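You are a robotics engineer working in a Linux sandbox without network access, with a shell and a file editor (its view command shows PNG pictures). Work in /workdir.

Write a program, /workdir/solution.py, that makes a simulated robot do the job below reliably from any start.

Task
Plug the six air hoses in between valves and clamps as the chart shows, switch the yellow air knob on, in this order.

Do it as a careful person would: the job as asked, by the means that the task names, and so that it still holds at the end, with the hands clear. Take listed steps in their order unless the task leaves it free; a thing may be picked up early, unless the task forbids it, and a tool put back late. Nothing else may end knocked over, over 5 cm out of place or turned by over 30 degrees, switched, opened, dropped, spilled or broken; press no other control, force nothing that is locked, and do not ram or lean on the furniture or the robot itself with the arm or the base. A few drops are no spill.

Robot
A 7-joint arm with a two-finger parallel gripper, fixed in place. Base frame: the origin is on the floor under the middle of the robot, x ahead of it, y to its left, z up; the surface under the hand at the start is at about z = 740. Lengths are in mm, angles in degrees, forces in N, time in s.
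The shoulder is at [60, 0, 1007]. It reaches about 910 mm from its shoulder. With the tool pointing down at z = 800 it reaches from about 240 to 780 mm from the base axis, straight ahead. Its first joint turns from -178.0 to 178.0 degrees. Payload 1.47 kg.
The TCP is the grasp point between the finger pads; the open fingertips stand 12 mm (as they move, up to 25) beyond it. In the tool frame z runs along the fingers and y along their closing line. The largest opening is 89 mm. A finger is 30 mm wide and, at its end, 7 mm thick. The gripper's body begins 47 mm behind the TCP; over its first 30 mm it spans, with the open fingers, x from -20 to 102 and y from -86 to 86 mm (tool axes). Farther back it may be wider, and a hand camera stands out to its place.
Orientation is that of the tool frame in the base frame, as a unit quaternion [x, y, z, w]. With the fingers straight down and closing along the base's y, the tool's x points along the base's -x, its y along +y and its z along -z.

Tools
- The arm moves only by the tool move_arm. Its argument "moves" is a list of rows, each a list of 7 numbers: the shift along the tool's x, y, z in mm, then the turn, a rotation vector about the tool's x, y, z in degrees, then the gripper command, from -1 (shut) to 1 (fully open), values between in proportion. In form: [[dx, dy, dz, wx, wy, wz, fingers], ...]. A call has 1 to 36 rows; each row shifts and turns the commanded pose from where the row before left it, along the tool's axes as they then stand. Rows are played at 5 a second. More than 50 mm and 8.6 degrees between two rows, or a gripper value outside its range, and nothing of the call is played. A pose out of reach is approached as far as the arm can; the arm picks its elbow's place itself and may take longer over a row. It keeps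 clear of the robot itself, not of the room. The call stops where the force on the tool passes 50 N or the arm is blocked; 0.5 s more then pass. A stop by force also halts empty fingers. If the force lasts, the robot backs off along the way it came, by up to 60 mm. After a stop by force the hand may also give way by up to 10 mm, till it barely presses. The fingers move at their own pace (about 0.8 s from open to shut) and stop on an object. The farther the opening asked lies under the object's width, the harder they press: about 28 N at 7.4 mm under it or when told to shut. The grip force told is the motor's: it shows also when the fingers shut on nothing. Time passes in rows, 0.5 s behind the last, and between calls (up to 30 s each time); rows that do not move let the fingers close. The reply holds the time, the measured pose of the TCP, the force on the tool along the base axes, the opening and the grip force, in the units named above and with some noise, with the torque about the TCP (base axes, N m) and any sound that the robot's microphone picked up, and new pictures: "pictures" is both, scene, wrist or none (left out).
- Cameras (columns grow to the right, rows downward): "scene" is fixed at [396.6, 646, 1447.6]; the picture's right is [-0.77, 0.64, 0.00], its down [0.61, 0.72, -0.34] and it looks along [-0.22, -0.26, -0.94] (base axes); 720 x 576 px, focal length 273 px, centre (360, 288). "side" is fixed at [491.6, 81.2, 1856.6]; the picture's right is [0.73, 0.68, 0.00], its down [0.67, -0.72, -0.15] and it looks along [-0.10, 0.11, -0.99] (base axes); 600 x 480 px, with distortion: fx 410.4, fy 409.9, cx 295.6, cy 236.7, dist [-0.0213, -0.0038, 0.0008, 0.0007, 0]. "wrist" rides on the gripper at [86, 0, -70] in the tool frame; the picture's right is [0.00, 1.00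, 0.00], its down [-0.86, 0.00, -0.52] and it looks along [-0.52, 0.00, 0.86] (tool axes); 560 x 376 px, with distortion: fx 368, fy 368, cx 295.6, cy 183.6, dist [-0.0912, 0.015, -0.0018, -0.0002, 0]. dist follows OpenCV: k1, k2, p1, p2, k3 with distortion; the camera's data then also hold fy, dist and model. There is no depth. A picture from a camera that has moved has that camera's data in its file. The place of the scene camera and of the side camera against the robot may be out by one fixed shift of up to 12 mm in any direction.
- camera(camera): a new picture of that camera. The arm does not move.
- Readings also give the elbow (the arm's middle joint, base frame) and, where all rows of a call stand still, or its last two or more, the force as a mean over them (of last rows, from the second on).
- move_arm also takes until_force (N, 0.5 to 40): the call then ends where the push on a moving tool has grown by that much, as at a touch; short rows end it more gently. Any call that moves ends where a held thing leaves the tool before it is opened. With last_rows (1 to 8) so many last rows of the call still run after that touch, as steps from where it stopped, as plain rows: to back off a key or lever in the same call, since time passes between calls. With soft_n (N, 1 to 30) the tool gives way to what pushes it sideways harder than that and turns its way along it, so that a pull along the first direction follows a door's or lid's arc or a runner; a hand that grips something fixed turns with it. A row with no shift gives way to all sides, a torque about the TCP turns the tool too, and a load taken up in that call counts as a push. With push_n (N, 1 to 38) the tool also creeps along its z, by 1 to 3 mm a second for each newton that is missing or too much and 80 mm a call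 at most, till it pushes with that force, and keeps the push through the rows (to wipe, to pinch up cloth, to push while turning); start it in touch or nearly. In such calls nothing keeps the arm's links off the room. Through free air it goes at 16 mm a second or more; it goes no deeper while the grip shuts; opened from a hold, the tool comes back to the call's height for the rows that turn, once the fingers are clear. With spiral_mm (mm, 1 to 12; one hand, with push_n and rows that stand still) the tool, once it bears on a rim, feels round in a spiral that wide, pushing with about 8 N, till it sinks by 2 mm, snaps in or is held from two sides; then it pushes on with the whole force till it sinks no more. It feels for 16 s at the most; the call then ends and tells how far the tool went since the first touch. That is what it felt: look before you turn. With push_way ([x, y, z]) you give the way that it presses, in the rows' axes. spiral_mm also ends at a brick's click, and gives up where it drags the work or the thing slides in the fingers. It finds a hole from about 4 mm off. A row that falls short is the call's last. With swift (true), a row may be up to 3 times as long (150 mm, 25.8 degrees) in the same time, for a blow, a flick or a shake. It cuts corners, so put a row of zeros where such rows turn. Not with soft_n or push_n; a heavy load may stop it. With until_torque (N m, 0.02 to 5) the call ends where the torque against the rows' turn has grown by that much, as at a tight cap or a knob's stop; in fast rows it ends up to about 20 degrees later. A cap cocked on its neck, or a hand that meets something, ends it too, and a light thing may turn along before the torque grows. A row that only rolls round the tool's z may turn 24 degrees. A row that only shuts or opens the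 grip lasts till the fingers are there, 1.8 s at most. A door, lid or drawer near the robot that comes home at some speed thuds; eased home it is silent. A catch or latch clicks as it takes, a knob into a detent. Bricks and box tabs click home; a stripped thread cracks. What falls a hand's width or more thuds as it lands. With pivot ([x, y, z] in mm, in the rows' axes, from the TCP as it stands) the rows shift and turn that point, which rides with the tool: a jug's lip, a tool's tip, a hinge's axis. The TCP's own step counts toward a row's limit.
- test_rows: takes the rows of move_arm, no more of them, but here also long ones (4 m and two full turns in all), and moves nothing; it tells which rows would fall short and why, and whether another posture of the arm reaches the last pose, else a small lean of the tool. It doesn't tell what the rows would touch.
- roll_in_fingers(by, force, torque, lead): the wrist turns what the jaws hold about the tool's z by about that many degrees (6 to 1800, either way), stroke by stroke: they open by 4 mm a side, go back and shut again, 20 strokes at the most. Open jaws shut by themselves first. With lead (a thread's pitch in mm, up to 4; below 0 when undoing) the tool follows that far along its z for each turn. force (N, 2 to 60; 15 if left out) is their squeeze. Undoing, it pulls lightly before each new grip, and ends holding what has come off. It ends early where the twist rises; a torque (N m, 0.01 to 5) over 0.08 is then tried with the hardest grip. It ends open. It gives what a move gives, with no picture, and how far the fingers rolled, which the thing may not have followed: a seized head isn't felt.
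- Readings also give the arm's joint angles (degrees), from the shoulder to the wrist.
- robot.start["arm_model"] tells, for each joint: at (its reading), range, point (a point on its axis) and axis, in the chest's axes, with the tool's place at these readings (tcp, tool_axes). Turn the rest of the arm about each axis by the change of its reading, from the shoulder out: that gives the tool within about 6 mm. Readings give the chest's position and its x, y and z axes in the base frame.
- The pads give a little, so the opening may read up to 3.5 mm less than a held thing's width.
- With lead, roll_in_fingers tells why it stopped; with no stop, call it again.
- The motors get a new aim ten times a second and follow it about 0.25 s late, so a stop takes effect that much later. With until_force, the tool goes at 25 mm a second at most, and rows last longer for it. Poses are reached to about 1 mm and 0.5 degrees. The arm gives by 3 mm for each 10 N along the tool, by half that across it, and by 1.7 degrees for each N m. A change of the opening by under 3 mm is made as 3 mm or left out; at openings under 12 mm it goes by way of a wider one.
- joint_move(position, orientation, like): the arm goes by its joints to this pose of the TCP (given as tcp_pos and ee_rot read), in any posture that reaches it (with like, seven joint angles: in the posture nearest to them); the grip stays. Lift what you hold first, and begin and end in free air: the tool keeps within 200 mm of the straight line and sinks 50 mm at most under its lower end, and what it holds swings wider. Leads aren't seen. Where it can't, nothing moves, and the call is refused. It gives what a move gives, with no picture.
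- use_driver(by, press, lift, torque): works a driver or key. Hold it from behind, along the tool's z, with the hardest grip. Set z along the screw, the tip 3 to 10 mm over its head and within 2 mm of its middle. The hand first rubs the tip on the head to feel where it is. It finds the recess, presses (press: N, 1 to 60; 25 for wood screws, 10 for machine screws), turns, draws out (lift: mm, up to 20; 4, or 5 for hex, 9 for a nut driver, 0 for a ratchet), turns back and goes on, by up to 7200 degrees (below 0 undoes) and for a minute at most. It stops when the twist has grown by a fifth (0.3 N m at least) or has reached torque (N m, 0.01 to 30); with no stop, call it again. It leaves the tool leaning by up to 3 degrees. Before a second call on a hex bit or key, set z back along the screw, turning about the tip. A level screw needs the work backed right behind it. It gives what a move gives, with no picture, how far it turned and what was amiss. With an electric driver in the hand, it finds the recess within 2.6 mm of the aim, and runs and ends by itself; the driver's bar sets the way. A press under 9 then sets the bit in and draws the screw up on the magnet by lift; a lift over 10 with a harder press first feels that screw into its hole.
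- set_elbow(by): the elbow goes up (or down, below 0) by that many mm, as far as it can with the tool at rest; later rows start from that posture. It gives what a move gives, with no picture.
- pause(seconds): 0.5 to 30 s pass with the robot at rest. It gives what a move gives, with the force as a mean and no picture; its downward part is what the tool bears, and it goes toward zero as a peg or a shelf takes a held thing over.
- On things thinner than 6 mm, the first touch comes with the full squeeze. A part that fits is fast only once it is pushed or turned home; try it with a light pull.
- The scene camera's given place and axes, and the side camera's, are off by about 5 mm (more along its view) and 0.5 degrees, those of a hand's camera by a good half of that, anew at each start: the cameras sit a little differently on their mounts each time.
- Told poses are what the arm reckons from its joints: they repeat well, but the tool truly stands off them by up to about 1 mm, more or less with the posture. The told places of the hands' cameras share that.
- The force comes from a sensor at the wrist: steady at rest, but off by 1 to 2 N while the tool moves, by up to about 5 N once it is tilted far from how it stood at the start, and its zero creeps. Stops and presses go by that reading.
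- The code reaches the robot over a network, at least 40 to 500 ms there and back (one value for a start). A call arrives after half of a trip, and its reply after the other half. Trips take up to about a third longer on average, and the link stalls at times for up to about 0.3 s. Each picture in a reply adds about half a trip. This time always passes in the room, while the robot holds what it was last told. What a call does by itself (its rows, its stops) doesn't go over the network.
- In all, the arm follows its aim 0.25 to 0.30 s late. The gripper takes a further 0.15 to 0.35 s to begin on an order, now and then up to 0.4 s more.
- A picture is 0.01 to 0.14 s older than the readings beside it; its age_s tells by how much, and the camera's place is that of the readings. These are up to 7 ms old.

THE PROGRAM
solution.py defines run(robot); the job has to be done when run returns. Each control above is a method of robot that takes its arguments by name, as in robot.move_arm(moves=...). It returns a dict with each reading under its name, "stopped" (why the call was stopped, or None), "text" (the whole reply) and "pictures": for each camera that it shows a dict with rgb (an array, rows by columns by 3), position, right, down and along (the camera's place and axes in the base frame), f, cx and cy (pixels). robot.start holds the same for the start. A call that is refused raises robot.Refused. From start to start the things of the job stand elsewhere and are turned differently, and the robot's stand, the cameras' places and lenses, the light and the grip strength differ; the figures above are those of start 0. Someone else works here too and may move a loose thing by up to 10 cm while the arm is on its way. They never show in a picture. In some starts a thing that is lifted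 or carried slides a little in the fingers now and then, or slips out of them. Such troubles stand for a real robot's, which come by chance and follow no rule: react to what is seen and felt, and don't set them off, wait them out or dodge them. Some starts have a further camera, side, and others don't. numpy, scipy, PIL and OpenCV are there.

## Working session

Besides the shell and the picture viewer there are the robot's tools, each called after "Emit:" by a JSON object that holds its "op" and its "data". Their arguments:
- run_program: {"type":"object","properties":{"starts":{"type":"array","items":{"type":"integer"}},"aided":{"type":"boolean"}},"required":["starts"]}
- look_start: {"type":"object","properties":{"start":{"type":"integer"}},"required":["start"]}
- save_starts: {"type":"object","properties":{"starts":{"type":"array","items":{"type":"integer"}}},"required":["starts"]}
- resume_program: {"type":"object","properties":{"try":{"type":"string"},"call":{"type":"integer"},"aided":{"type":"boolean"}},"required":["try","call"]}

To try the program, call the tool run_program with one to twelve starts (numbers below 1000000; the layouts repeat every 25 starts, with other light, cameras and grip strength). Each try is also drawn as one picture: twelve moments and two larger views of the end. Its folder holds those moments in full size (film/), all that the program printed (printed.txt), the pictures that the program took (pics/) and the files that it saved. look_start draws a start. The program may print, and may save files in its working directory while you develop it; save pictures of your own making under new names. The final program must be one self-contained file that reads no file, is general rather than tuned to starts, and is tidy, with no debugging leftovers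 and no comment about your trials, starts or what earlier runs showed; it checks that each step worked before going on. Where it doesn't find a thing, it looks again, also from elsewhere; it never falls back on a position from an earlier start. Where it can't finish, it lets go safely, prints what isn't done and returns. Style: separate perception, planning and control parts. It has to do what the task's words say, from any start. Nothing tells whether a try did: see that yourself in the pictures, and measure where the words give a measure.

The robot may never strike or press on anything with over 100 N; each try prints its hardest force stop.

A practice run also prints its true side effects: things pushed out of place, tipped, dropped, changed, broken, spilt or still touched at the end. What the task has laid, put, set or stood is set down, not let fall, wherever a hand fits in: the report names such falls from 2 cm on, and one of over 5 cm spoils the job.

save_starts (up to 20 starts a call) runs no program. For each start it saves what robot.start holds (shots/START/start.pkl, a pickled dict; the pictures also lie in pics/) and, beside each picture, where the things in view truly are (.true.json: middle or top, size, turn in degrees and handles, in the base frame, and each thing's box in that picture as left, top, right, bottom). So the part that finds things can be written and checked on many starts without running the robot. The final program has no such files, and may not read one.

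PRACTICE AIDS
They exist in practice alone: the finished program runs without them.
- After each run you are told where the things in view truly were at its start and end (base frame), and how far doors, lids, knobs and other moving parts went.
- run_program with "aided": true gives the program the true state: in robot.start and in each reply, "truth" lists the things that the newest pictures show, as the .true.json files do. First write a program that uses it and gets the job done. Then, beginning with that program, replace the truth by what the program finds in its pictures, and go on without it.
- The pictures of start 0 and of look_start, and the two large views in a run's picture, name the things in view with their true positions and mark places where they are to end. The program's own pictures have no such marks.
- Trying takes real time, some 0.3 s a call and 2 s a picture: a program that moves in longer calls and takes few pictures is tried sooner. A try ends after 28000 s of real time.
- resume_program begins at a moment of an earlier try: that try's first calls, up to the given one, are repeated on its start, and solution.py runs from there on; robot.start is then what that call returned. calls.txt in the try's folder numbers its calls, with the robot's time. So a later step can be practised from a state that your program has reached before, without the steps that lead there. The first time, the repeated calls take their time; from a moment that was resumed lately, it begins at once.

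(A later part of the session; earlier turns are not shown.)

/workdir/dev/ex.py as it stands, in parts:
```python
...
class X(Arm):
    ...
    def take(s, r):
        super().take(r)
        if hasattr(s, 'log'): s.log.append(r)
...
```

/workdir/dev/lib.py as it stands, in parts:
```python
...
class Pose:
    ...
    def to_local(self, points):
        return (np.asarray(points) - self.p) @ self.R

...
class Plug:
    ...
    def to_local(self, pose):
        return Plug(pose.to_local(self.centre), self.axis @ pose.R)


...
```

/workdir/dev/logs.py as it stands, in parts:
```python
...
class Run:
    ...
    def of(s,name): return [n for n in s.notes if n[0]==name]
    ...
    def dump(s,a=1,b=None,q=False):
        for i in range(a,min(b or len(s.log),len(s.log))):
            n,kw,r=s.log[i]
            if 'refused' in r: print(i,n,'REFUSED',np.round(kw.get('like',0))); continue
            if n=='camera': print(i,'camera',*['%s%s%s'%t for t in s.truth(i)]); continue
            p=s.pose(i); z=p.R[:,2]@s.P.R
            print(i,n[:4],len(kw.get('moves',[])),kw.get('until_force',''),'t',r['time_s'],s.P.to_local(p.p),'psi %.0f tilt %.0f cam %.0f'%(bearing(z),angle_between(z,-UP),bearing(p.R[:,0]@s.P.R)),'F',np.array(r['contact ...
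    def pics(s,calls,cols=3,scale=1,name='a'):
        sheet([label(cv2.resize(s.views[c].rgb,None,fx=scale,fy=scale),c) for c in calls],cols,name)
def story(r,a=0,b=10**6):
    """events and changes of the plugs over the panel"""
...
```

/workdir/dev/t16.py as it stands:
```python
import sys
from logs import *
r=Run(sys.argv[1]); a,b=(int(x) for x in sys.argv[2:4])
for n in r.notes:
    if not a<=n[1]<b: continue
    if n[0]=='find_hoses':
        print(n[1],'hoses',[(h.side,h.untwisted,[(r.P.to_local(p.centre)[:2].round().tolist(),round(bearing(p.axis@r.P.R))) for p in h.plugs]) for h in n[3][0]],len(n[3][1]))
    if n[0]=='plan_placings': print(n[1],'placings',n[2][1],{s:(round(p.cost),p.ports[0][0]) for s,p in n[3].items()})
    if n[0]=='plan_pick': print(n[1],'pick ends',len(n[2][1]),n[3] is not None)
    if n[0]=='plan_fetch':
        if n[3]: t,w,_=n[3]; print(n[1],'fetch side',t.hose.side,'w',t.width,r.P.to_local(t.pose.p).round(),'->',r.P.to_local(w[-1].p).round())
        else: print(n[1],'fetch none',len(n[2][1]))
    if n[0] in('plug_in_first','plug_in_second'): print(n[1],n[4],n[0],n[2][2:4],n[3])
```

Emit:
{"op": "run_program", "data": {"starts": [10,11,12,14,15,16,18,19], "aided": true}}

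```text
start 10: the program ran to its end; ended at 1393 s after 578 calls; force stops 0; side effects: none; picture: runs/030_start10/film.png
truly, at the start (base frame, mm): blue air hose middle [162.0, 549.0, 744.0]; blue hose plug middle [186.0, 436.0, 748.0], turned -100.0 degrees; blue hose plug middle [233.0, 457.0, 748.0], turned -21.0 degrees; blue air hose middle [263.0, 626.0, 744.0]; blue hose plug middle [273.0, 510.0, 748.0], turned -106.0 degrees; blue hose plug middle [323.0, 527.0, 748.0], turned -27.0 degrees; blue air hose middle [328.0, 722.0, 744.0]; blue hose plug middle [337.0, 607.0, 748.0], turned -108.0 degrees; blue hose plug middle [386.0, 622.0, 748.0], turned -28.0 degrees; red air hose middle [646.0, 44.0, 744.0]; red hose plug middle [562.0, 125.0, 748.0], turned -11.0 degrees; red hose plug middle [606.0, 153.0, 748.0], turned -97.0 degrees; red air hose middle [750.0, 114.0, 744.0]; red hose plug middle [654.0, 179.0, 748.0], turned -1.0 degrees; red hose plug middle [692.0, 214.0, 748.0], turned -88.0 degrees; red air hose middle [813.0, 170.0, 744.0]
truly, at the end (base frame, mm): blue air hose middle [495.0, 389.0, 907.0]; blue hose plug middle [530.0, 389.0, 798.0], turned -104.0 degrees; blue hose plug middle [451.0, 377.0, 799.0], turned 91.0 degrees; blue air hose middle [480.0, 412.0, 897.0]; blue hose plug middle [484.0, 343.0, 799.0], turned 92.0 degrees; blue hose plug middle [451.0, 468.0, 797.0], turned 27.0 degrees; blue air hose middle [574.0, 323.0, 903.0]; blue hose plug middle [609.0, 310.0, 797.0], turned 34.0 degrees; blue hose plug middle [519.0, 309.0, 800.0], turned 23.0 degrees; red air hose middle [510.0, 394.0, 898.0]; red hose plug middle [424.0, 350.0, 799.0], turned -127.0 degrees; red hose plug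 middle [580.0, 438.0, 797.0], turned -139.0 degrees; red air hose middle [575.0, 321.0, 889.0]; red hose plug middle [492.0, 282.0, 800.0], turned -67.0 degrees; red hose plug middle [659.0, 359.0, 797.0], turned -45.0 degrees; red air hose middle [472.0, 419.0, 895.0]
REFUSED joint_move it found no way there; nothing moved
REFUSED joint_move it found no way there; nothing moved
REFUSED joint_move it found no way there; nothing moved
Setback at the red hose 2-A: a joint move was refused: it found no way there; nothing moved
Done: six hoses are plugged in and the air is on.
real 2472 cpu 115 robot 1392 calls 579

start 11: the program ran to its end; ended at 1137 s after 489 calls; force stops 0; side effects: none; picture: runs/030_start11/film.png
truly, at the start (base frame, mm): blue air hose middle [124.0, 431.0, 744.0]; blue hose plug middle [200.0, 344.0, 748.0], turned -71.0 degrees; blue hose plug middle [231.0, 386.0, 748.0], turned 8.0 degrees; blue air hose middle [184.0, 615.0, 744.0]; blue hose plug middle [258.0, 526.0, 748.0], turned -79.0 degrees; blue hose plug middle [289.0, 567.0, 748.0], turned 11.0 degrees; blue air hose middle [252.0, 580.0, 745.0]; blue hose plug middle [323.0, 485.0, 748.0], turned -10.0 degrees; blue hose plug middle [352.0, 528.0, 748.0], turned 9.0 degrees; red air hose middle [631.0, -63.0, 744.0]; red hose plug middle [545.0, 14.0, 748.0], turned -9.0 degrees; red hose plug middle [587.0, 44.0, 748.0], turned -95.0 degrees; red air hose middle [655.0, 46.0, 744.0]; red hose plug middle [564.0, 119.0, 748.0], turned -6.0 degrees; red hose plug middle [605.0, 151.0, 748.0], turned -92.0 degrees; red air hose middle [827.0, 129.0, 744.0]
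truly, at the end (base frame, mm): blue air hose middle [469.0, 336.0, 904.0]; blue hose plug middle [495.0, 354.0, 797.0], turned -70.0 degrees; blue hose plug middle [415.0, 342.0, 799.0], turned 118.0 degrees; blue air hose middle [536.0, 266.0, 900.0]; blue hose plug middle [574.0, 274.0, 797.0], turned 33.0 degrees; blue hose plug middle [483.0, 274.0, 799.0], turned 10.0 degrees; blue air hose middle [438.0, 364.0, 907.0]; blue hose plug middle [416.0, 433.0, 797.0], turned -60.0 degrees; blue hose plug middle [449.0, 308.0, 799.0], turned -1.0 degrees; red air hose middle [424.0, 379.0, 893.0]; red hose plug middle [422.0, 281.0, 799.0], turned -47.0 degrees; red hose plug middle [465.0, 482.0, 797.0], turned -50.0 degrees; red air hose middle [470.0, 352.0, 902.0]; red hose plug middle [388.0, 315.0, 799.0], turned -141.0 degrees; red hose plug middle [544.0, 403.0, 797.0], turned -162.0 degrees; red air hose middle [538.0, 294.0, 893.0]
REFUSED joint_move it found no way there; nothing moved
Done: six hoses are plugged in and the air is on.
real 2158 cpu 86 robot 1137 calls 490

start 12: the program ran to its end; ended at 1174 s after 536 calls; force stops 0; side effects: none; picture: runs/030_start12/film.png
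truly, at the start (base frame, mm): blue air hose middle [71.0, 511.0, 745.0]; blue hose plug middle [115.0, 406.0, 748.0], turned -133.0 degrees; blue hose plug middle [153.0, 430.0, 748.0], turned -145.0 degrees; blue air hose middle [88.0, 552.0, 746.0]; blue hose plug middle [188.0, 505.0, 749.0], turned -176.0 degrees; blue hose plug middle [196.0, 519.0, 748.0], turned -76.0 degrees; blue air hose middle [189.0, 604.0, 744.0]; blue hose plug middle [288.0, 544.0, 748.0], turned -54.0 degrees; blue hose plug middle [305.0, 593.0, 748.0], turned 26.0 degrees; red air hose middle [513.0, -18.0, 744.0]; red hose plug middle [447.0, 77.0, 748.0], turned -23.0 degrees; red hose plug middle [495.0, 97.0, 748.0], turned -109.0 degrees; red air hose middle [679.0, 66.0, 744.0]; red hose plug middle [573.0, 114.0, 748.0], turned 9.0 degrees; red hose plug middle [604.0, 155.0, 748.0], turned -78.0 degrees; red air hose middle [787.0, 163.0, 744.0]
truly, at the end (base frame, mm): blue air hose middle [373.0, 373.0, 899.0]; blue hose plug middle [378.0, 308.0, 799.0], turned 120.0 degrees; blue hose plug middle [345.0, 433.0, 797.0], turned 38.0 degrees; blue air hose middle [470.0, 292.0, 902.0]; blue hose plug middle [503.0, 274.0, 797.0], turned 35.0 degrees; blue hose plug middle [412.0, 274.0, 800.0], turned -35.0 degrees; blue air hose middle [395.0, 358.0, 909.0]; blue hose plug middle [345.0, 341.0, 799.0], turned -149.0 degrees; blue hose plug middle [424.0, 354.0, 797.0], turned 82.0 degrees; red air hose middle [414.0, 345.0, 898.0]; red hose plug middle [318.0, 315.0, 799.0], turned -90.0 degrees; red hose plug middle [474.0, 403.0, 798.0], turned 88.0 degrees; red air hose middle [361.0, 382.0, 895.0]; red hose plug middle [351.0, 281.0, 799.0], turned -48.0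 degrees; red hose plug middle [394.0, 482.0, 797.0], turned -67.0 degrees; red air hose middle [468.0, 286.0, 895.0]
REFUSED joint_move it found no way there; nothing moved
REFUSED joint_move it found no way there; nothing moved
Done: six hoses are plugged in and the air is on.
real 2217 cpu 75 robot 1173 calls 537

start 14: the program ran to its end; ended at 1193 s after 537 calls; force stops 0; side effects: none; picture: runs/030_start14/film.png
truly, at the start (base frame, mm): blue air hose middle [216.0, 436.0, 744.0]; blue hose plug middle [279.0, 339.0, 748.0], turned -78.0 degrees; blue hose plug middle [315.0, 376.0, 748.0], turned -17.0 degrees; blue air hose middle [264.0, 495.0, 744.0]; blue hose plug middle [336.0, 403.0, 748.0], turned -50.0 degrees; blue hose plug middle [368.0, 444.0, 748.0], turned 5.0 degrees; blue air hose middle [321.0, 577.0, 744.0]; blue hose plug middle [415.0, 508.0, 748.0], turned -58.0 degrees; blue hose plug middle [435.0, 556.0, 748.0], turned 21.0 degrees; red air hose middle [671.0, -119.0, 744.0]; red hose plug middle [582.0, -45.0, 748.0], turned -7.0 degrees; red hose plug middle [624.0, -13.0, 748.0], turned -93.0 degrees; red air hose middle [757.0, -61.0, 744.0]; red hose plug middle [682.0, 28.0, 748.0], turned -17.0 degrees; red hose plug middle [729.0, 51.0, 748.0], turned -104.0 degrees; red air hose middle [852.0, 59.0, 744.0]
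truly, at the end (base frame, mm): blue air hose middle [511.0, 307.0, 901.0]; blue hose plug middle [520.0, 237.0, 800.0], turned 163.0 degrees; blue hose plug middle [487.0, 362.0, 797.0], turned 30.0 degrees; blue air hose middle [539.0, 283.0, 905.0]; blue hose plug middle [566.0, 283.0, 797.0], turned -110.0 degrees; blue hose plug middle [486.0, 271.0, 799.0], turned 119.0 degrees; blue air hose middle [617.0, 209.0, 897.0]; blue hose plug middle [645.0, 204.0, 797.0], turned 30.0 degrees; blue hose plug middle [554.0, 203.0, 800.0], turned 16.0 degrees; red air hose middle [501.0, 313.0, 897.0]; red hose plug middle [493.0, 210.0, 799.0], turned -47.0 degrees; red hose plug middle [536.0, 411.0, 797.0], turned -86.0 degrees; red air hose middle [540.0, 297.0, 901.0]; red hose plug middle [459.0, 244.0, 799.0], turned -148.0 degrees; red hose plug middle [615.0, 332.0, 797.0], turned -157.0 degrees; red air hose middle [614.0, 206.0, 890.0]
REFUSED joint_move it found no way there; nothing moved
REFUSED joint_move it found no way there; nothing moved
Done: six hoses are plugged in and the air is on.
real 2304 cpu 105 robot 1193 calls 538

start 15: the program ran to its end; ended at 1395 s after 630 calls; force stops 0; side effects: none; picture: runs/030_start15/film.png
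truly, at the start (base frame, mm): blue air hose middle [105.0, 502.0, 746.0]; blue hose plug middle [187.0, 419.0, 748.0], turned 16.0 degrees; blue hose plug middle [199.0, 446.0, 749.0], turned 94.0 degrees; blue air hose middle [131.0, 552.0, 746.0]; blue hose plug middle [241.0, 516.0, 748.0], turned 76.0 degrees; blue hose plug middle [244.0, 552.0, 748.0], turned 31.0 degrees; blue air hose middle [274.0, 683.0, 744.0]; blue hose plug middle [339.0, 588.0, 748.0], turned -78.0 degrees; blue hose plug middle [374.0, 626.0, 748.0], turned 2.0 degrees; red air hose middle [609.0, 44.0, 746.0]; red hose plug middle [502.0, 81.0, 748.0], turned 49.0 degrees; red hose plug middle [517.0, 114.0, 748.0], turned 62.0 degrees; red air hose middle [657.0, 65.0, 746.0]; red hose plug middle [609.0, 166.0, 749.0], turned 72.0 degrees; red hose plug middle [639.0, 180.0, 748.0], turned -11.0 degrees; red air hose middle [776.0, 137.0, 744.0]
truly, at the end (base frame, mm): blue air hose middle [491.0, 322.0, 899.0]; blue hose plug middle [448.0, 309.0, 799.0], turned -101.0 degrees; blue hose plug middle [538.0, 310.0, 797.0], turned -52.0 degrees; blue air hose middle [414.0, 408.0, 893.0]; blue hose plug middle [414.0, 343.0, 799.0], turned 70.0 degrees; blue hose plug middle [380.0, 468.0, 797.0], turned 15.0 degrees; blue air hose middle [423.0, 386.0, 906.0]; blue hose plug middle [460.0, 389.0, 797.0], turned -167.0 degrees; blue hose plug middle [380.0, 377.0, 799.0], turned 121.0 degrees; red air hose middle [412.0, 422.0, 899.0]; red hose plug middle [387.0, 316.0, 800.0], turned -75.0 degrees; red hose plug middle [430.0, 517.0, 797.0], turned -131.0 degrees; red air hose middle [511.0, 316.0, 896.0]; red hose plug middle [588.0, 359.0, 797.0], turned 178.0 degrees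; red hose plug middle [421.0, 282.0, 800.0], turned 136.0 degrees; red air hose middle [434.0, 406.0, 898.0]
Setback at the red hose 3-C: the loose plug stands where it cannot be taken
Done: six hoses are plugged in and the air is on.
real 2630 cpu 124 robot 1395 calls 631

start 16: the program ran to its end; ended at 989 s after 386 calls; force stops 0; side effects: none; picture: runs/030_start16/film.png
truly, at the start (base frame, mm): blue air hose middle [63.0, 528.0, 744.0]; blue hose plug middle [135.0, 438.0, 748.0], turned -73.0 degrees; blue hose plug middle [167.0, 478.0, 748.0], turned 6.0 degrees; blue air hose middle [173.0, 669.0, 744.0]; blue hose plug middle [223.0, 565.0, 748.0], turned -86.0 degrees; blue hose plug middle [263.0, 597.0, 748.0], turned 6.0 degrees; blue air hose middle [256.0, 654.0, 744.0]; blue hose plug middle [324.0, 556.0, 748.0], turned 33.0 degrees; blue hose plug middle [335.0, 607.0, 748.0], turned 46.0 degrees; red air hose middle [646.0, 28.0, 744.0]; red hose plug middle [545.0, 86.0, 748.0], turned 3.0 degrees; red hose plug middle [581.0, 124.0, 748.0], turned -84.0 degrees; red air hose middle [740.0, 119.0, 744.0]; red hose plug middle [627.0, 144.0, 748.0], turned 21.0 degrees; red hose plug middle [649.0, 191.0, 748.0], turned -66.0 degrees; red air hose middle [822.0, 213.0, 744.0]
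truly, at the end (base frame, mm): blue air hose middle [423.0, 388.0, 907.0]; blue hose plug middle [460.0, 389.0, 797.0], turned -119.0 degrees; blue hose plug middle [380.0, 377.0, 799.0], turned 118.0 degrees; blue air hose middle [172.0, 670.0, 744.0]; blue hose plug middle [223.0, 565.0, 748.0], turned -77.0 degrees; blue hose plug middle [262.0, 597.0, 748.0], turned -22.0 degrees; blue air hose middle [310.0, 450.0, 773.0]; blue hose plug middle [304.0, 319.0, 749.0], turned 122.0 degrees; blue hose plug middle [380.0, 468.0, 798.0], turned -102.0 degrees; red air hose middle [646.0, 28.0, 744.0]; red hose plug middle [545.0, 86.0, 748.0], turned 3.0 degrees; red hose plug middle [581.0, 124.0, 748.0], turned -84.0 degrees; red air hose middle [740.0, 119.0, 744.0]; red hose plug middle [627.0, 144.0, 748.0], turned 21.0 degrees; red hose plug middle [649.0, 191.0, 748.0], turned -66.0 degrees; red air hose middle [822.0, 213.0, 744.0]
Setback at the blue hose 2-A: the fingers came down on something
Setback at the blue hose 2-A: the loose plug stands where it cannot be taken
Setback at the blue hose 2-A: the loose plug stands where it cannot be taken
Setback at the blue hose 2-A: the fingers met something
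Setback at the blue hose 2-A: the loose plug stands where it cannot be taken
Setback at the blue hose 2-A: the fingers met something
Setback at the blue hose 2-A: the fingers met something
Setback at the blue hose 2-A: the loose plug stands where it cannot be taken
Setback at the blue hose 2-A: the loose plug was not found
Gave up, as the loose plug was not found. Not done: the blue hose 2-A, the red hose 1-B, the red hose 2-A, the blue hose 3-C, the red hose 3-C, the air knob.
real 1960 cpu 121 robot 989 calls 387

start 18: the program ran to its end; ended at 1057 s after 487 calls; force stops 0; side effects: none; picture: runs/030_start18/film.png
truly, at the start (base frame, mm): blue air hose middle [172.0, 430.0, 744.0]; blue hose plug middle [224.0, 330.0, 748.0], turned -69.0 degrees; blue hose plug middle [267.0, 359.0, 748.0], turned -15.0 degrees; blue air hose middle [229.0, 515.0, 744.0]; blue hose plug middle [289.0, 414.0, 748.0], turned -82.0 degrees; blue hose plug middle [324.0, 452.0, 748.0], turned 2.0 degrees; blue air hose middle [293.0, 592.0, 744.0]; blue hose plug middle [377.0, 513.0, 748.0], turned -65.0 degrees; blue hose plug middle [403.0, 557.0, 748.0], turned 14.0 degrees; red air hose middle [651.0, -46.0, 744.0]; red hose plug middle [539.0, -19.0, 748.0], turned 19.0 degrees; red hose plug middle [562.0, 28.0, 748.0], turned -67.0 degrees; red air hose middle [717.0, 22.0, 744.0]; red hose plug middle [613.0, 73.0, 748.0], turned 7.0 degrees; red hose plug middle [646.0, 113.0, 748.0], turned -80.0 degrees; red air hose middle [789.0, 67.0, 744.0]
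truly, at the end (base frame, mm): blue air hose middle [540.0, 219.0, 902.0]; blue hose plug middle [574.0, 204.0, 797.0], turned 28.0 degrees; blue hose plug middle [483.0, 203.0, 799.0], turned 3.0 degrees; blue air hose middle [464.0, 288.0, 908.0]; blue hose plug middle [415.0, 271.0, 799.0], turned -148.0 degrees; blue hose plug middle [495.0, 283.0, 797.0], turned 113.0 degrees; blue air hose middle [445.0, 305.0, 900.0]; blue hose plug middle [416.0, 362.0, 797.0], turned -89.0 degrees; blue hose plug middle [449.0, 237.0, 799.0], turned -40.0 degrees; red air hose middle [439.0, 312.0, 900.0]; red hose plug middle [422.0, 210.0, 799.0], turned -54.0 degrees; red hose plug middle [465.0, 411.0, 797.0], turned -103.0 degrees; red air hose middle [482.0, 276.0, 900.0]; red hose plug middle [388.0, 244.0, 799.0], turned -95.0 degrees; red hose plug middle [544.0, 332.0, 798.0], turned 94.0 degrees; red air hose middle [539.0, 215.0, 892.0]
Done: six hoses are plugged in and the air is on.
real 2107 cpu 71 robot 1057 calls 488

start 19: the program ran to its end; ended at 1216 s after 582 calls; force stops 0; side effects: none; picture: runs/030_start19/film.png
truly, at the start (base frame, mm): blue air hose middle [43.0, 491.0, 744.0]; blue hose plug middle [114.0, 399.0, 748.0], turned -74.0 degrees; blue hose plug middle [147.0, 439.0, 748.0], turned 5.0 degrees; blue air hose middle [142.0, 623.0, 744.0]; blue hose plug middle [198.0, 522.0, 748.0], turned -83.0 degrees; blue hose plug middle [236.0, 556.0, 748.0], turned -4.0 degrees; blue air hose middle [222.0, 665.0, 744.0]; blue hose plug middle [286.0, 568.0, 748.0], turned -78.0 degrees; blue hose plug middle [321.0, 605.0, 748.0], turned 1.0 degrees; red air hose middle [621.0, -11.0, 744.0]; red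 hose plug middle [514.0, 34.0, 748.0], turned -6.0 degrees; red hose plug middle [544.0, 76.0, 748.0], turned -59.0 degrees; red air hose middle [724.0, 46.0, 744.0]; red hose plug middle [609.0, 56.0, 748.0], turned 21.0 degrees; red hose plug middle [621.0, 91.0, 748.0], turned -19.0 degrees; red air hose middle [710.0, 86.0, 750.0]
truly, at the end (base frame, mm): blue air hose middle [378.0, 369.0, 904.0]; blue hose plug middle [345.0, 341.0, 799.0], turned -166.0 degrees; blue hose plug middle [424.0, 353.0, 797.0], turned 79.0 degrees; blue air hose middle [382.0, 374.0, 905.0]; blue hose plug middle [345.0, 433.0, 797.0], turned -61.0 degrees; blue hose plug middle [378.0, 308.0, 799.0], turned -24.0 degrees; blue air hose middle [471.0, 288.0, 903.0]; blue hose plug middle [503.0, 274.0, 798.0], turned 31.0 degrees; blue hose plug middle [412.0, 274.0, 799.0], turned -8.0 degrees; red air hose middle [414.0, 345.0, 898.0]; red hose plug middle [318.0, 315.0, 799.0], turned -92.0 degrees; red hose plug middle [474.0, 403.0, 797.0], turned 95.0 degrees; red air hose middle [360.0, 389.0, 898.0]; red hose plug middle [352.0, 281.0, 800.0], turned -50.0 degrees; red hose plug middle [394.0, 482.0, 797.0], turned -81.0 degrees; red air hose middle [473.0, 282.0, 895.0]
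Done: six hoses are plugged in and the air is on.
real 2331 cpu 82 robot 1216 calls 583
```

```bash
cd /workdir/dev; python3 t16.py 030_start16 0 400 | cut -c1-220; python3 -c "
from logs import *
r=Run('030_start16'); story(r,84,400); print([c for c in sorted(r.views) if c>80])" | sed -E 's/\| [0-9]+ b\(3[0-9],11[0-9],8[01][0-9]\)[0-9] //g'
```

```text
10 placings (('1', 'blue'), ('B', 'blue')) {-1: (168, '1')}
13 hoses [(-1, np.True_, [([-108.0, 270.0], -80), ([-161.0, 264.0], -85)]), (1, np.True_, [([-9.0, 292.0], -95), ([42.0, 286.0], -100)]), (-1, np.True_, [([101.0, 242.0], -55), ([57.0, 214.0], -55)])] 6
13 pick ends 3 True
10 48 plug_in_first ((('1', 'blue'), ('B', 'blue')),) None
48 83 plug_in_second (('1', 'blue'), ('B', 'blue')) None
83 placings (('2', 'blue'), ('A', 'blue')) {-1: (158, 'A')}
86 hoses [(1, np.True_, [([-9.0, 291.0], -95), ([43.0, 286.0], -100)])] 3
88 hoses [(1, np.True_, [([-10.0, 291.0], -95), ([42.0, 285.0], -100)]), (-1, np.True_, [([101.0, 242.0], -55), ([57.0, 215.0], -60)])] 4
88 pick ends 2 False
88 fetch side -1 w 14.4 [ 42. 290. 770.] -> [ -3. 279. 770.]
83 93 plug_in_first ((('2', 'blue'), ('A', 'blue')),) ('Setback', 'the fingers came down on something')
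96 hoses [(-1, np.True_, [([41.0, 285.0], -100), ([-9.0, 291.0], -95)]), (1, np.False_, [([57.0, 214.0], -60), ([101.0, 242.0], -55)])] 4
96 pick ends 1 False
96 fetch side -1 w 14.4 [ 96. 248. 766.] -> [-82. 320. 766.]
111 hoses [(1, np.True_, [([-53.0, 232.0], 15), ([-75.0, 325.0], 40)]), (-1, np.True_, [([42.0, 287.0], -100), ([-10.0, 292.0], -95)])] 4
111 pick ends 2 True
94 147 plug_in_first ((('2', 'blue'), ('A', 'blue')),) None
147 156 plug_in_second (('A', 'blue'), ('2', 'blue')) ('Setback', 'the loose plug stands where it cannot be taken')
194 200 plug_in_second (('A', 'blue'), ('2', 'blue')) ('Setback', 'the loose plug stands where it cannot be taken')
238 251 plug_in_second (('A', 'blue'), ('2', 'blue')) ('Setback', 'the fingers met something')
253 261 plug_in_second (('A', 'blue'), ('2', 'blue')) ('Setback', 'the loose plug stands where it cannot be taken')
292 305 plug_in_second (('A', 'blue'), ('2', 'blue')) ('Setback', 'the fingers met something')
307 321 plug_in_second (('A', 'blue'), ('2', 'blue')) ('Setback', 'the fingers met something')
327 335 plug_in_second (('A', 'blue'), ('2', 'blue')) ('Setback', 'the loose plug stands where it cannot be taken')
375 386 plug_in_second (('A', 'blue'), ('2', 'blue')) ('Setback', 'the loose plug was not found')
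84 b(34,0,798)1 b(-31,48,800)0 | 88 grasp | 93 recover !!the fingers came down on something | 94 plug_in_first | 96 grasp | 105 set_down | 111 grasp | 122 b(-84,98,846)39 b(-62,161,985)34 | 123 b(25,94,1067)28 b(30,144,1160)3 | 124 b(28,91,942)28 b(31,145,1039)3 | 125 b(27,93,947)28 | 126 b(26,92,800)27 b(32,112,848)3 | 127 seat_plug Ablue | 128 b(37,71,771)34 b(33,111,821)3 | 130 b(39,72,769)41 b(35,112,809)3 | 131 b(39,71,770)36 b(36,109,816)3 | 133 b(37,71,770)36 b(33,111,816)3 | 136 b(39,72,769)41 b(34,111,809)1 | 143 b(33,112,799)1 snap | 147 plug_in_second | 156 recover !!the loose plug stands where it cannot be | 157 replug grasp | 168 b(38,70,770)37 b(35,112,815)1 pop | 169 b(41,58,1206)28 b(50,108,1298)0 | 170 b(-56,124,1069)23 b(-17,130,1160)0 | 171 b(-36,131,946)27 b(12,137,1039)0 | 172 b(-39,131,948)28 | 173 b(-20,113,771)34 | 174 seat_plug Ablue | 175 b(-18,112,769)43 b(33,112,823)0 | 176 b(-16,112,768)46 b(32,111,816)1 | 178 b(33,107,816)2 | 179 b(33,107,812)2 | 187 b(-14,112,766)53 b(34,111,804)2 | 190 b(33,112,798)0 snap | 194 plug_in_second | 200 recover !!the loose plug stands where it cannot be | 201 replug grasp | 209 b(-16,112,766)53 b(34,111,805)2 pop | 211 b(-133,77,1205)29 b(-82,82,1295)2 | 212 b(-104,127,1069)27 b(-55,116,1157)1 | 213 b(-42,140,946)27 b(3,124,1038)1 | 214 b(-43,145,948)28 | 215 b(-27,137,770)38 b(32,112,846)1 | 216 seat_plug Ablue | 217 b(-24,136,768)47 b(33,113,822)1 | 219 b(-22,134,766)54 b(34,111,810)1 | 220 b(-24,134,767)51 b(31,108,816)1 | 221 b(32,108,812)1 | 225 b(-22,134,766)54 b(34,111,810)1 | 234 b(-21,134,764)60 b(33,112,798)0 snap | 238 plug_in_second | 247 b(-18,131,759)87 | 251 recover !!the fingers met something | 252 b(2,138,764)59 | 253 plug_in_second | 261 recover !!the loose plug stands where it cannot be | 262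 replug grasp | 270 b(2,139,766)55 b(35,112,805)2 pop | 272 b(-73,116,1103)31 b(-28,91,1205)1 | 273 b(-78,163,1058)38 b(-26,121,1159)1 | 274 b(-41,158,934)33 | 275 b(-40,149,936)31 | 276 b(-35,147,767)50 b(33,112,848)1 | 277 seat_plug Ablue | 278 b(-34,146,765)58 b(33,111,822)1 | 280 b(-33,145,763)64 b(34,111,809)2 | 287 b(-32,145,761)70 b(33,112,798)1 snap | 292 plug_in_second | 303 b(-29,143,758)90 | 305 recover !!the fingers met something | 306 b(-3,148,763)64 | 307 plug_in_second | 317 b(0,148,760)75 | 319 b(12,143,762)68 | 320 b(12,141,761)72 | 321 recover !!the fingers met something | 323 b(9,132,765)58 | 324 b(-1,126,767)51 b(35,112,798)5 | 325 b(-3,121,764)62 | 326 b(-1,123,765)58 | 327 plug_in_second | 335 recover !!the loose plug stands where it cannot be | 336 replug grasp | 340 b(-1,121,761)70 | 341 b(39,28,771)47 | 342 b(79,25,759)93 | 343 b(33,112,798)2 pop | 354 b(-143,68,1025)61 b(-84,87,1292)3 | 355 b(-119,137,889)63 b(-56,116,1153)3 | 356 b(-64,129,769)64 b(2,125,1033)3 | 357 b(-63,137,769)63 | 358 b(34,114,843)3 | 359 seat_plug Ablue | 360 b(34,111,821)3 | 369 b(34,111,798)2 snap | 373 b(33,113,799)4 | 375 plug_in_second | 386 recover !!the loose plug was not found | 
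[85, 87, 90, 95, 98, 110, 115, 127, 149, 152, 155, 174, 195, 197, 199, 216, 239, 241, 244, 248, 255, 257, 260, 277, 293, 296, 298, 302, 308, 311, 314, 318, 328, 330, 334, 359, 376, 379, 381, 383, 385]
```

```bash
cd /workdir/dev; python3 -c "
from logs import *
r=Run('030_start16'); r.pics([85,87,90,95,98,110,115,127,149,152,155,197],4,0.8); r.dump(88,127)" | cut -c1-150
```

```text
88 join 0  t 220.9 [ 39.9 274.5 861.6] psi 80 tilt 20 cam 79 F [-0.1 -1.1  0.5] gap 28.1   
89 move 1  t 223.3 [ 39.4 271.2 831.6] psi 79 tilt 20 cam 80 F [-0.  -1.4  0.4] gap 25.2   
90 camera b[ 34.  -0. 798.]1 b[-31.  48. 800.]0
91 move 2  t 225.2 [ 42.7 291.9 783.6] psi 83 tilt 20 cam 83 F [ 0.4 -1.3  0.6] gap 25.2   
92 move 10 3 t 227.6 [ 43.8 291.1 774.8] psi 83 tilt 20 cam 83 F [-0.5 -1.1  1.3] gap 25.2  stopped in row 8: the force on the tool changed by as much
93 move 1  t 229.1 [ 43.6 291.1 774.8] psi 83 tilt 20 cam 83 F [ 0.3 -1.7  0.3] gap 28.1   
94 join 0  t 231.0 [  43.8  257.3 1103.7] psi 89 tilt 31 cam 90 F [ 0.4 -1.6  0.8] gap 28.1   
95 camera b[ 34.  -0. 798.]1 b[-31.  48. 800.]0
96 join 0  t 237.3 [ 96.7 248.1 861.1] psi -50 tilt 0 cam -55 F [-0.  -0.6  0.2] gap 28.1   
97 move 1  t 238.9 [ 95.9 248.8 830.7] psi -50 tilt 0 cam -55 F [ 0.1 -0.6  0.1] gap 25.2   
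98 camera b[ 34.  -0. 798.]1 b[-31.  48. 800.]0
99 move 2  t 240.8 [ 95.4 249.4 780.5] psi 173 tilt 0 cam -58 F [ 0.2 -0.5  0. ] gap 25.2   
100 move 10 3 t 243.5 [ 95.3 249.7 765.5] psi 0 tilt 0 cam -58 F [-0.1 -0.6  0.5] gap 25.2  stopped in row 10: the force on the tool changed by as muc
101 move 1  t 244.5 [ 95.1 249.6 766.4] psi -52 tilt 0 cam -58 F [-0.1 -0.6  0. ] gap 25.2   
102 move 1  t 246.0 [ 95.1 249.6 766.3] psi -52 tilt 0 cam -58 F [-0.3 -0.8 -0.1] gap 14.8   
103 move 16  t 250.0 [  25.7  274.6 1094.6] psi 130 tilt 0 cam -56 F [-0.1 -0.7 -0.4] gap 14.8   
104 join 0  t 253.1 [ -47.3  270.7 1096.1] psi 85 tilt 0 cam 35 F [-0.  -0.6 -0.6] gap 14.8   
105 move 17  t 257.3 [-81.3 319.9 795.1] psi -95 tilt 0 cam 35 F [-0.2 -0.8 -0.2] gap 14.8   
106 move 10 3 t 260.2 [-81.7 320.1 766.5] psi -95 tilt 0 cam 35 F [-0.2 -0.9  0.6] gap 14.8  stopped in row 10: the force on the tool changed by as mu
107 move 1  t 261.9 [-81.7 320.1 766.4] psi -95 tilt 0 cam 35 F [ 0.1 -0.7  0.1] gap 28.4   
108 move 3  t 263.4 [-81.5 320.1 856.4] psi -50 tilt 0 cam 35 F [ 0.2 -0.8 -0.1] gap 28.4   
109 join 0  t 266.3 [ -31.6  182.2 1103.7] psi 90 tilt 31 cam 90 F [ 0.3 -1.6  0.2] gap 28.4   
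110 camera b[ 34.  -0. 798.]1 b[-31.  48. 800.]0
111 join 0  t 269.8 [ -29.9  255.8 1021.3] psi -9 tilt 9 cam 72 F [-0.1 -0.6  0. ] gap 28.4   
112 join 0  t 272.7 [  7.9 294.4 888.7] psi 18 tilt 49 cam 62 F [ 0.3 -2.1  1.4] gap 28.4   
113 join 0  t 274.3 [-125.7  282.7  843. ] psi 40 tilt 54 cam 40 F [ 0.1 -2.2  1.7] gap 28.4   
114 move 1  t 275.3 [-125.1  283.4  812.7] psi 40 tilt 54 cam 40 F [ 0.2 -2.3  1.8] gap 28.4   
115 camera b[ 34.  -0. 798.]1 b[-31.  48. 800.]0
116 move 2  t 277.2 [-93.1 310.7 781.9] psi 38 tilt 54 cam 38 F [ 0.2 -2.6  1.7] gap 28.4   
117 move 9 3 t 279.9 [-94.2 310.9 767.9] psi 38 tilt 54 cam 38 F [ 0.6 -2.8  2.4] gap 28.8  stopped in row 9: the force on the tool changed by as much
118 move 1  t 281.0 [-92.7 309.8 768.9] psi 39 tilt 54 cam 38 F [ 0.4 -2.5  1.8] gap 28.4   
119 move 1  t 282.6 [-92.7 309.8 768.9] psi 39 tilt 54 cam 38 F [ 0.2 -2.5  1.8] gap 14.4   
120 move 16  t 286.7 [ -92.4  297.  1098.5] psi 39 tilt 54 cam 40 F [ 0.3 -2.4  1.2] gap 14.4   
121 join 0  t 288.4 [ -70.7  285.4 1069.9] psi 47 tilt 49 cam 51 F [ 0.3 -2.5  1.2] gap 14.4   
122 join 0  t 290.7 [ -62.2  166.  1015.8] psi -93 tilt 5 cam 101 F [-0.3 -0.3 -0.6] gap 14.4   
123 join 0  t 293.2 [  11.6  149.2 1183.7] psi -15 tilt 36 cam 165 F [ 0.1 -1.4  0.1] gap 14.4   
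124 move 6  t 295.2 [  12.   149.7 1062.7] psi -14 tilt 36 cam 165 F [ 0.1 -1.2  0.1] gap 14.4   
125 paus 0  t 298.0 [  11.9  149.4 1063.5] psi -15 tilt 36 cam 165 F [ 0.1 -1.3  0.3] gap 14.4   
126 move 19  t 302.7 [ 13.2 117.8 872.3] psi -15 tilt 36 cam 165 F [ 0.1 -1.1  0.7] gap 14.4   
```

View /workdir/tmp/a.png

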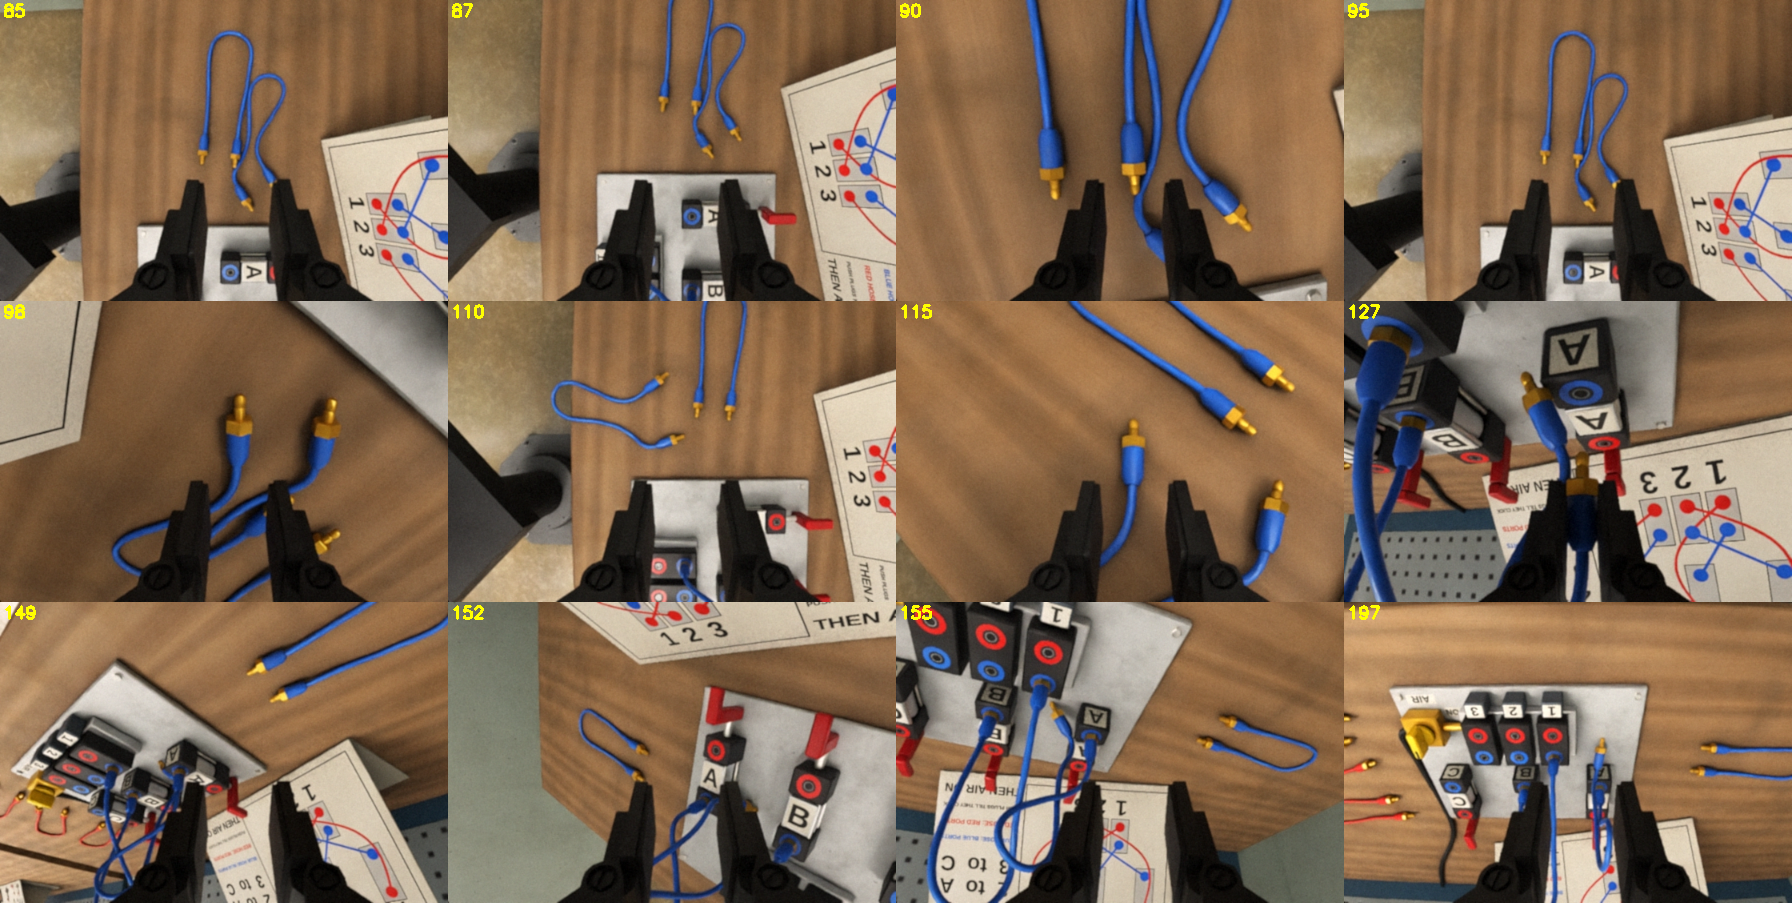

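```bash
cd /workdir/dev; python3 -c "
from logs import *
r=Run('030_start16'); r.pics([239,241,244,248,302,318],3,0.9); r.dump(245,253); r.dump(300,307); r.dump(316,323)
for n in r.of('plan_transfer'):
    p=n[2][1]; t=n[3]; print(n[1],r.P.to_local(p.centre),p.axis@r.P.R,n[2][5],t and (round(t.cost),t.grip.axis,r.P.to_local(t.take.p),t.take.R[:,2]@r.P.R,t.take.R[:,1]@r.P.R))
for n in r.of('fit_plug'):
    if n[1]>200: print(n[1],r.P.to_local(n[3][0].centre),n[3][0].axis@r.P.R,n[3][1])
" | cut -c1-170
```

```text
245 join 0  t 618.9 [ 121.2   29.  1140.9] psi 67 tilt 33 cam 75 F [-0.1 -1.8  1. ] gap 28.1   
246 join 0  t 620.8 [  -6.7  116.5 1042.7] psi 126 tilt 10 cam 149 F [-0.1 -0.8  0.4] gap 28.1   
247 move 8  t 624.0 [ -6.9 116.2 864.3] psi 126 tilt 11 cam 148 F [-0.5 -0.6  0.8] gap 28.1   
248 camera b[ 34.  -0. 798.]1 b[-31.  48. 800.]0 b[-18. 131. 759.]87 b[ 33. 112. 798.]0
249 move 3  t 626.2 [ -8.8 120.6 823.8] psi 128 tilt 13 cam 146 F [-0.6 -0.8  1. ] gap 28.1   
250 move 8 4 t 628.2 [-10.1 123.5 811.3] psi 129 tilt 14 cam 146 F [-1.7 -0.4  2.2] gap 28.1  stopped in row 6: the force on the tool changed by as much a 
251 move 1  t 629.3 [-10.3 122.5 811.2] psi 130 tilt 14 cam 145 F [-1.6 -0.3  3. ] gap 28.1   
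252 move 14 6 t 640.4 [  25.5  141.5 1041. ] psi 130 tilt 14 cam 145 F [-0.6 -0.4  0.2] gap 28.1   
300 join 0  t 773.8 [   3.9  127.5 1052.9] psi 156 tilt 21 cam 136 F [-0.6 -0.2 -0.5] gap 28.1   
301 move 8  t 776.3 [  4.3 127.9 853.7] psi 156 tilt 21 cam 136 F [-0.4 -0.1 -0.3] gap 28.1   
302 camera b[ 34.  -0. 798.]1 b[-31.  48. 800.]0 b[-32. 145. 761.]70 b[ 33. 112. 798.]1
303 move 3  t 778.4 [ -8.4 134.  817. ] psi 155 tilt 22 cam 137 F [-1.3 -0.2  2.5] gap 28.1   
304 move 8 4 t 780.0 [-10.8 136.  811.5] psi 155 tilt 21 cam 138 F [-1.5  0.2  3.7] gap 28.1  stopped in row 4: the force on the tool changed by as much a 
305 move 1  t 781.1 [-10.7 135.4 812. ] psi 156 tilt 21 cam 138 F [-1.9  0.2  3.8] gap 28.1   
306 move 14 6 t 792.0 [  39.   154.1 1029.8] psi 156 tilt 22 cam 138 F [-0.7 -0.4 -0.7] gap 28.1   
316 join 0  t 815.0 [  27.9  124.8 1055.9] psi 145 tilt 20 cam 122 F [-0.4 -0.8 -0.5] gap 28.1   
317 move 8  t 817.6 [ 27.2 125.  856.2] psi 146 tilt 20 cam 122 F [-0.4 -1.1 -0.1] gap 28.1   
318 camera b[ 34.  -0. 798.]1 b[-31.  48. 800.]0 b[ -0. 148. 760.]75 b[ 34. 111. 798.]1
319 move 3  t 820.5 [ 18.4 132.1 819.1] psi 145 tilt 20 cam 117 F [-0.6 -1.1 -0.7] gap 28.1   
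320 move 8 4 t 822.6 [ 13.9 135.4 806. ] psi 145 tilt 20 cam 116 F [-1.3  0.1  2.4] gap 28.1  stopped in row 6: the force on the tool changed by as much a 
321 move 1  t 823.6 [ 13.9 135.4 806.1] psi 145 tilt 20 cam 116 F [-1.1  0.1  2.4] gap 28.1   
322 move 14 6 t 825.0 [ 14.7 134.7 808.8] psi 145 tilt 20 cam 115 F [-0.2  0.2  2.2] gap 28.1  stopped in row 1: the force on the tool changed by as much a 
55 [-93.5  85.  775.7] [ 0.1  0.1 -1. ] 320 (96, array([0.7, 0. , 0.7]), array([-103.4,   98.1,  801.1]), array([ 0.4, -0.5, -0.8]), array([0.9, 0.5, 0.1]))
156 [ 38.9  72.6 770.2] [-0.3 -0.6 -0.8] 370 None
200 [-15.4 112.2 766.8] [-0.8  0.2 -0.6] 420 None
245 [-20.9 133.7 765.8] [-0.6  0.5 -0.6] 470 (354, array([0.7, 0. , 0.7]), array([-14. , 126.9, 794.4]), array([-0.1,  0.2, -1. ]), array([0.5, 0.8, 0.1]))
261 [  2.4 137.1 765.3] [-0.4  0.7 -0.6] 520 None
299 [-31.1 144.7 761.5] [-0.7  0.5 -0.5] 570 (544, array([0.7, 0. , 0.7]), array([-18.4, 137.6, 788. ]), array([-0.3,  0.1, -0.9]), array([ 0.7,  0.7, -0.1]))
315 [ -2.3 147.7 763.6] [-0.5  0.7 -0.5] 620 (541, array([0.7, 0. , 0.7]), array([  8.2, 138.5, 790.4]), array([-0.3,  0.2, -0.9]), array([ 0.8,  0.6, -0.1]))
335 [ -1.  123.2 765.9] [-0.5  0.6 -0.6] 670 None
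249 [-19.4 131.6 766.1] [-0.7  0.5 -0.6] 0.7926823014731269
303 [-31.2 144.7 761.7] [-0.7  0.5 -0.5] 0.8428458588207031
319 [ -0.  148.  763.1] [-0.5  0.7 -0.5] 0.8498205622496178
```

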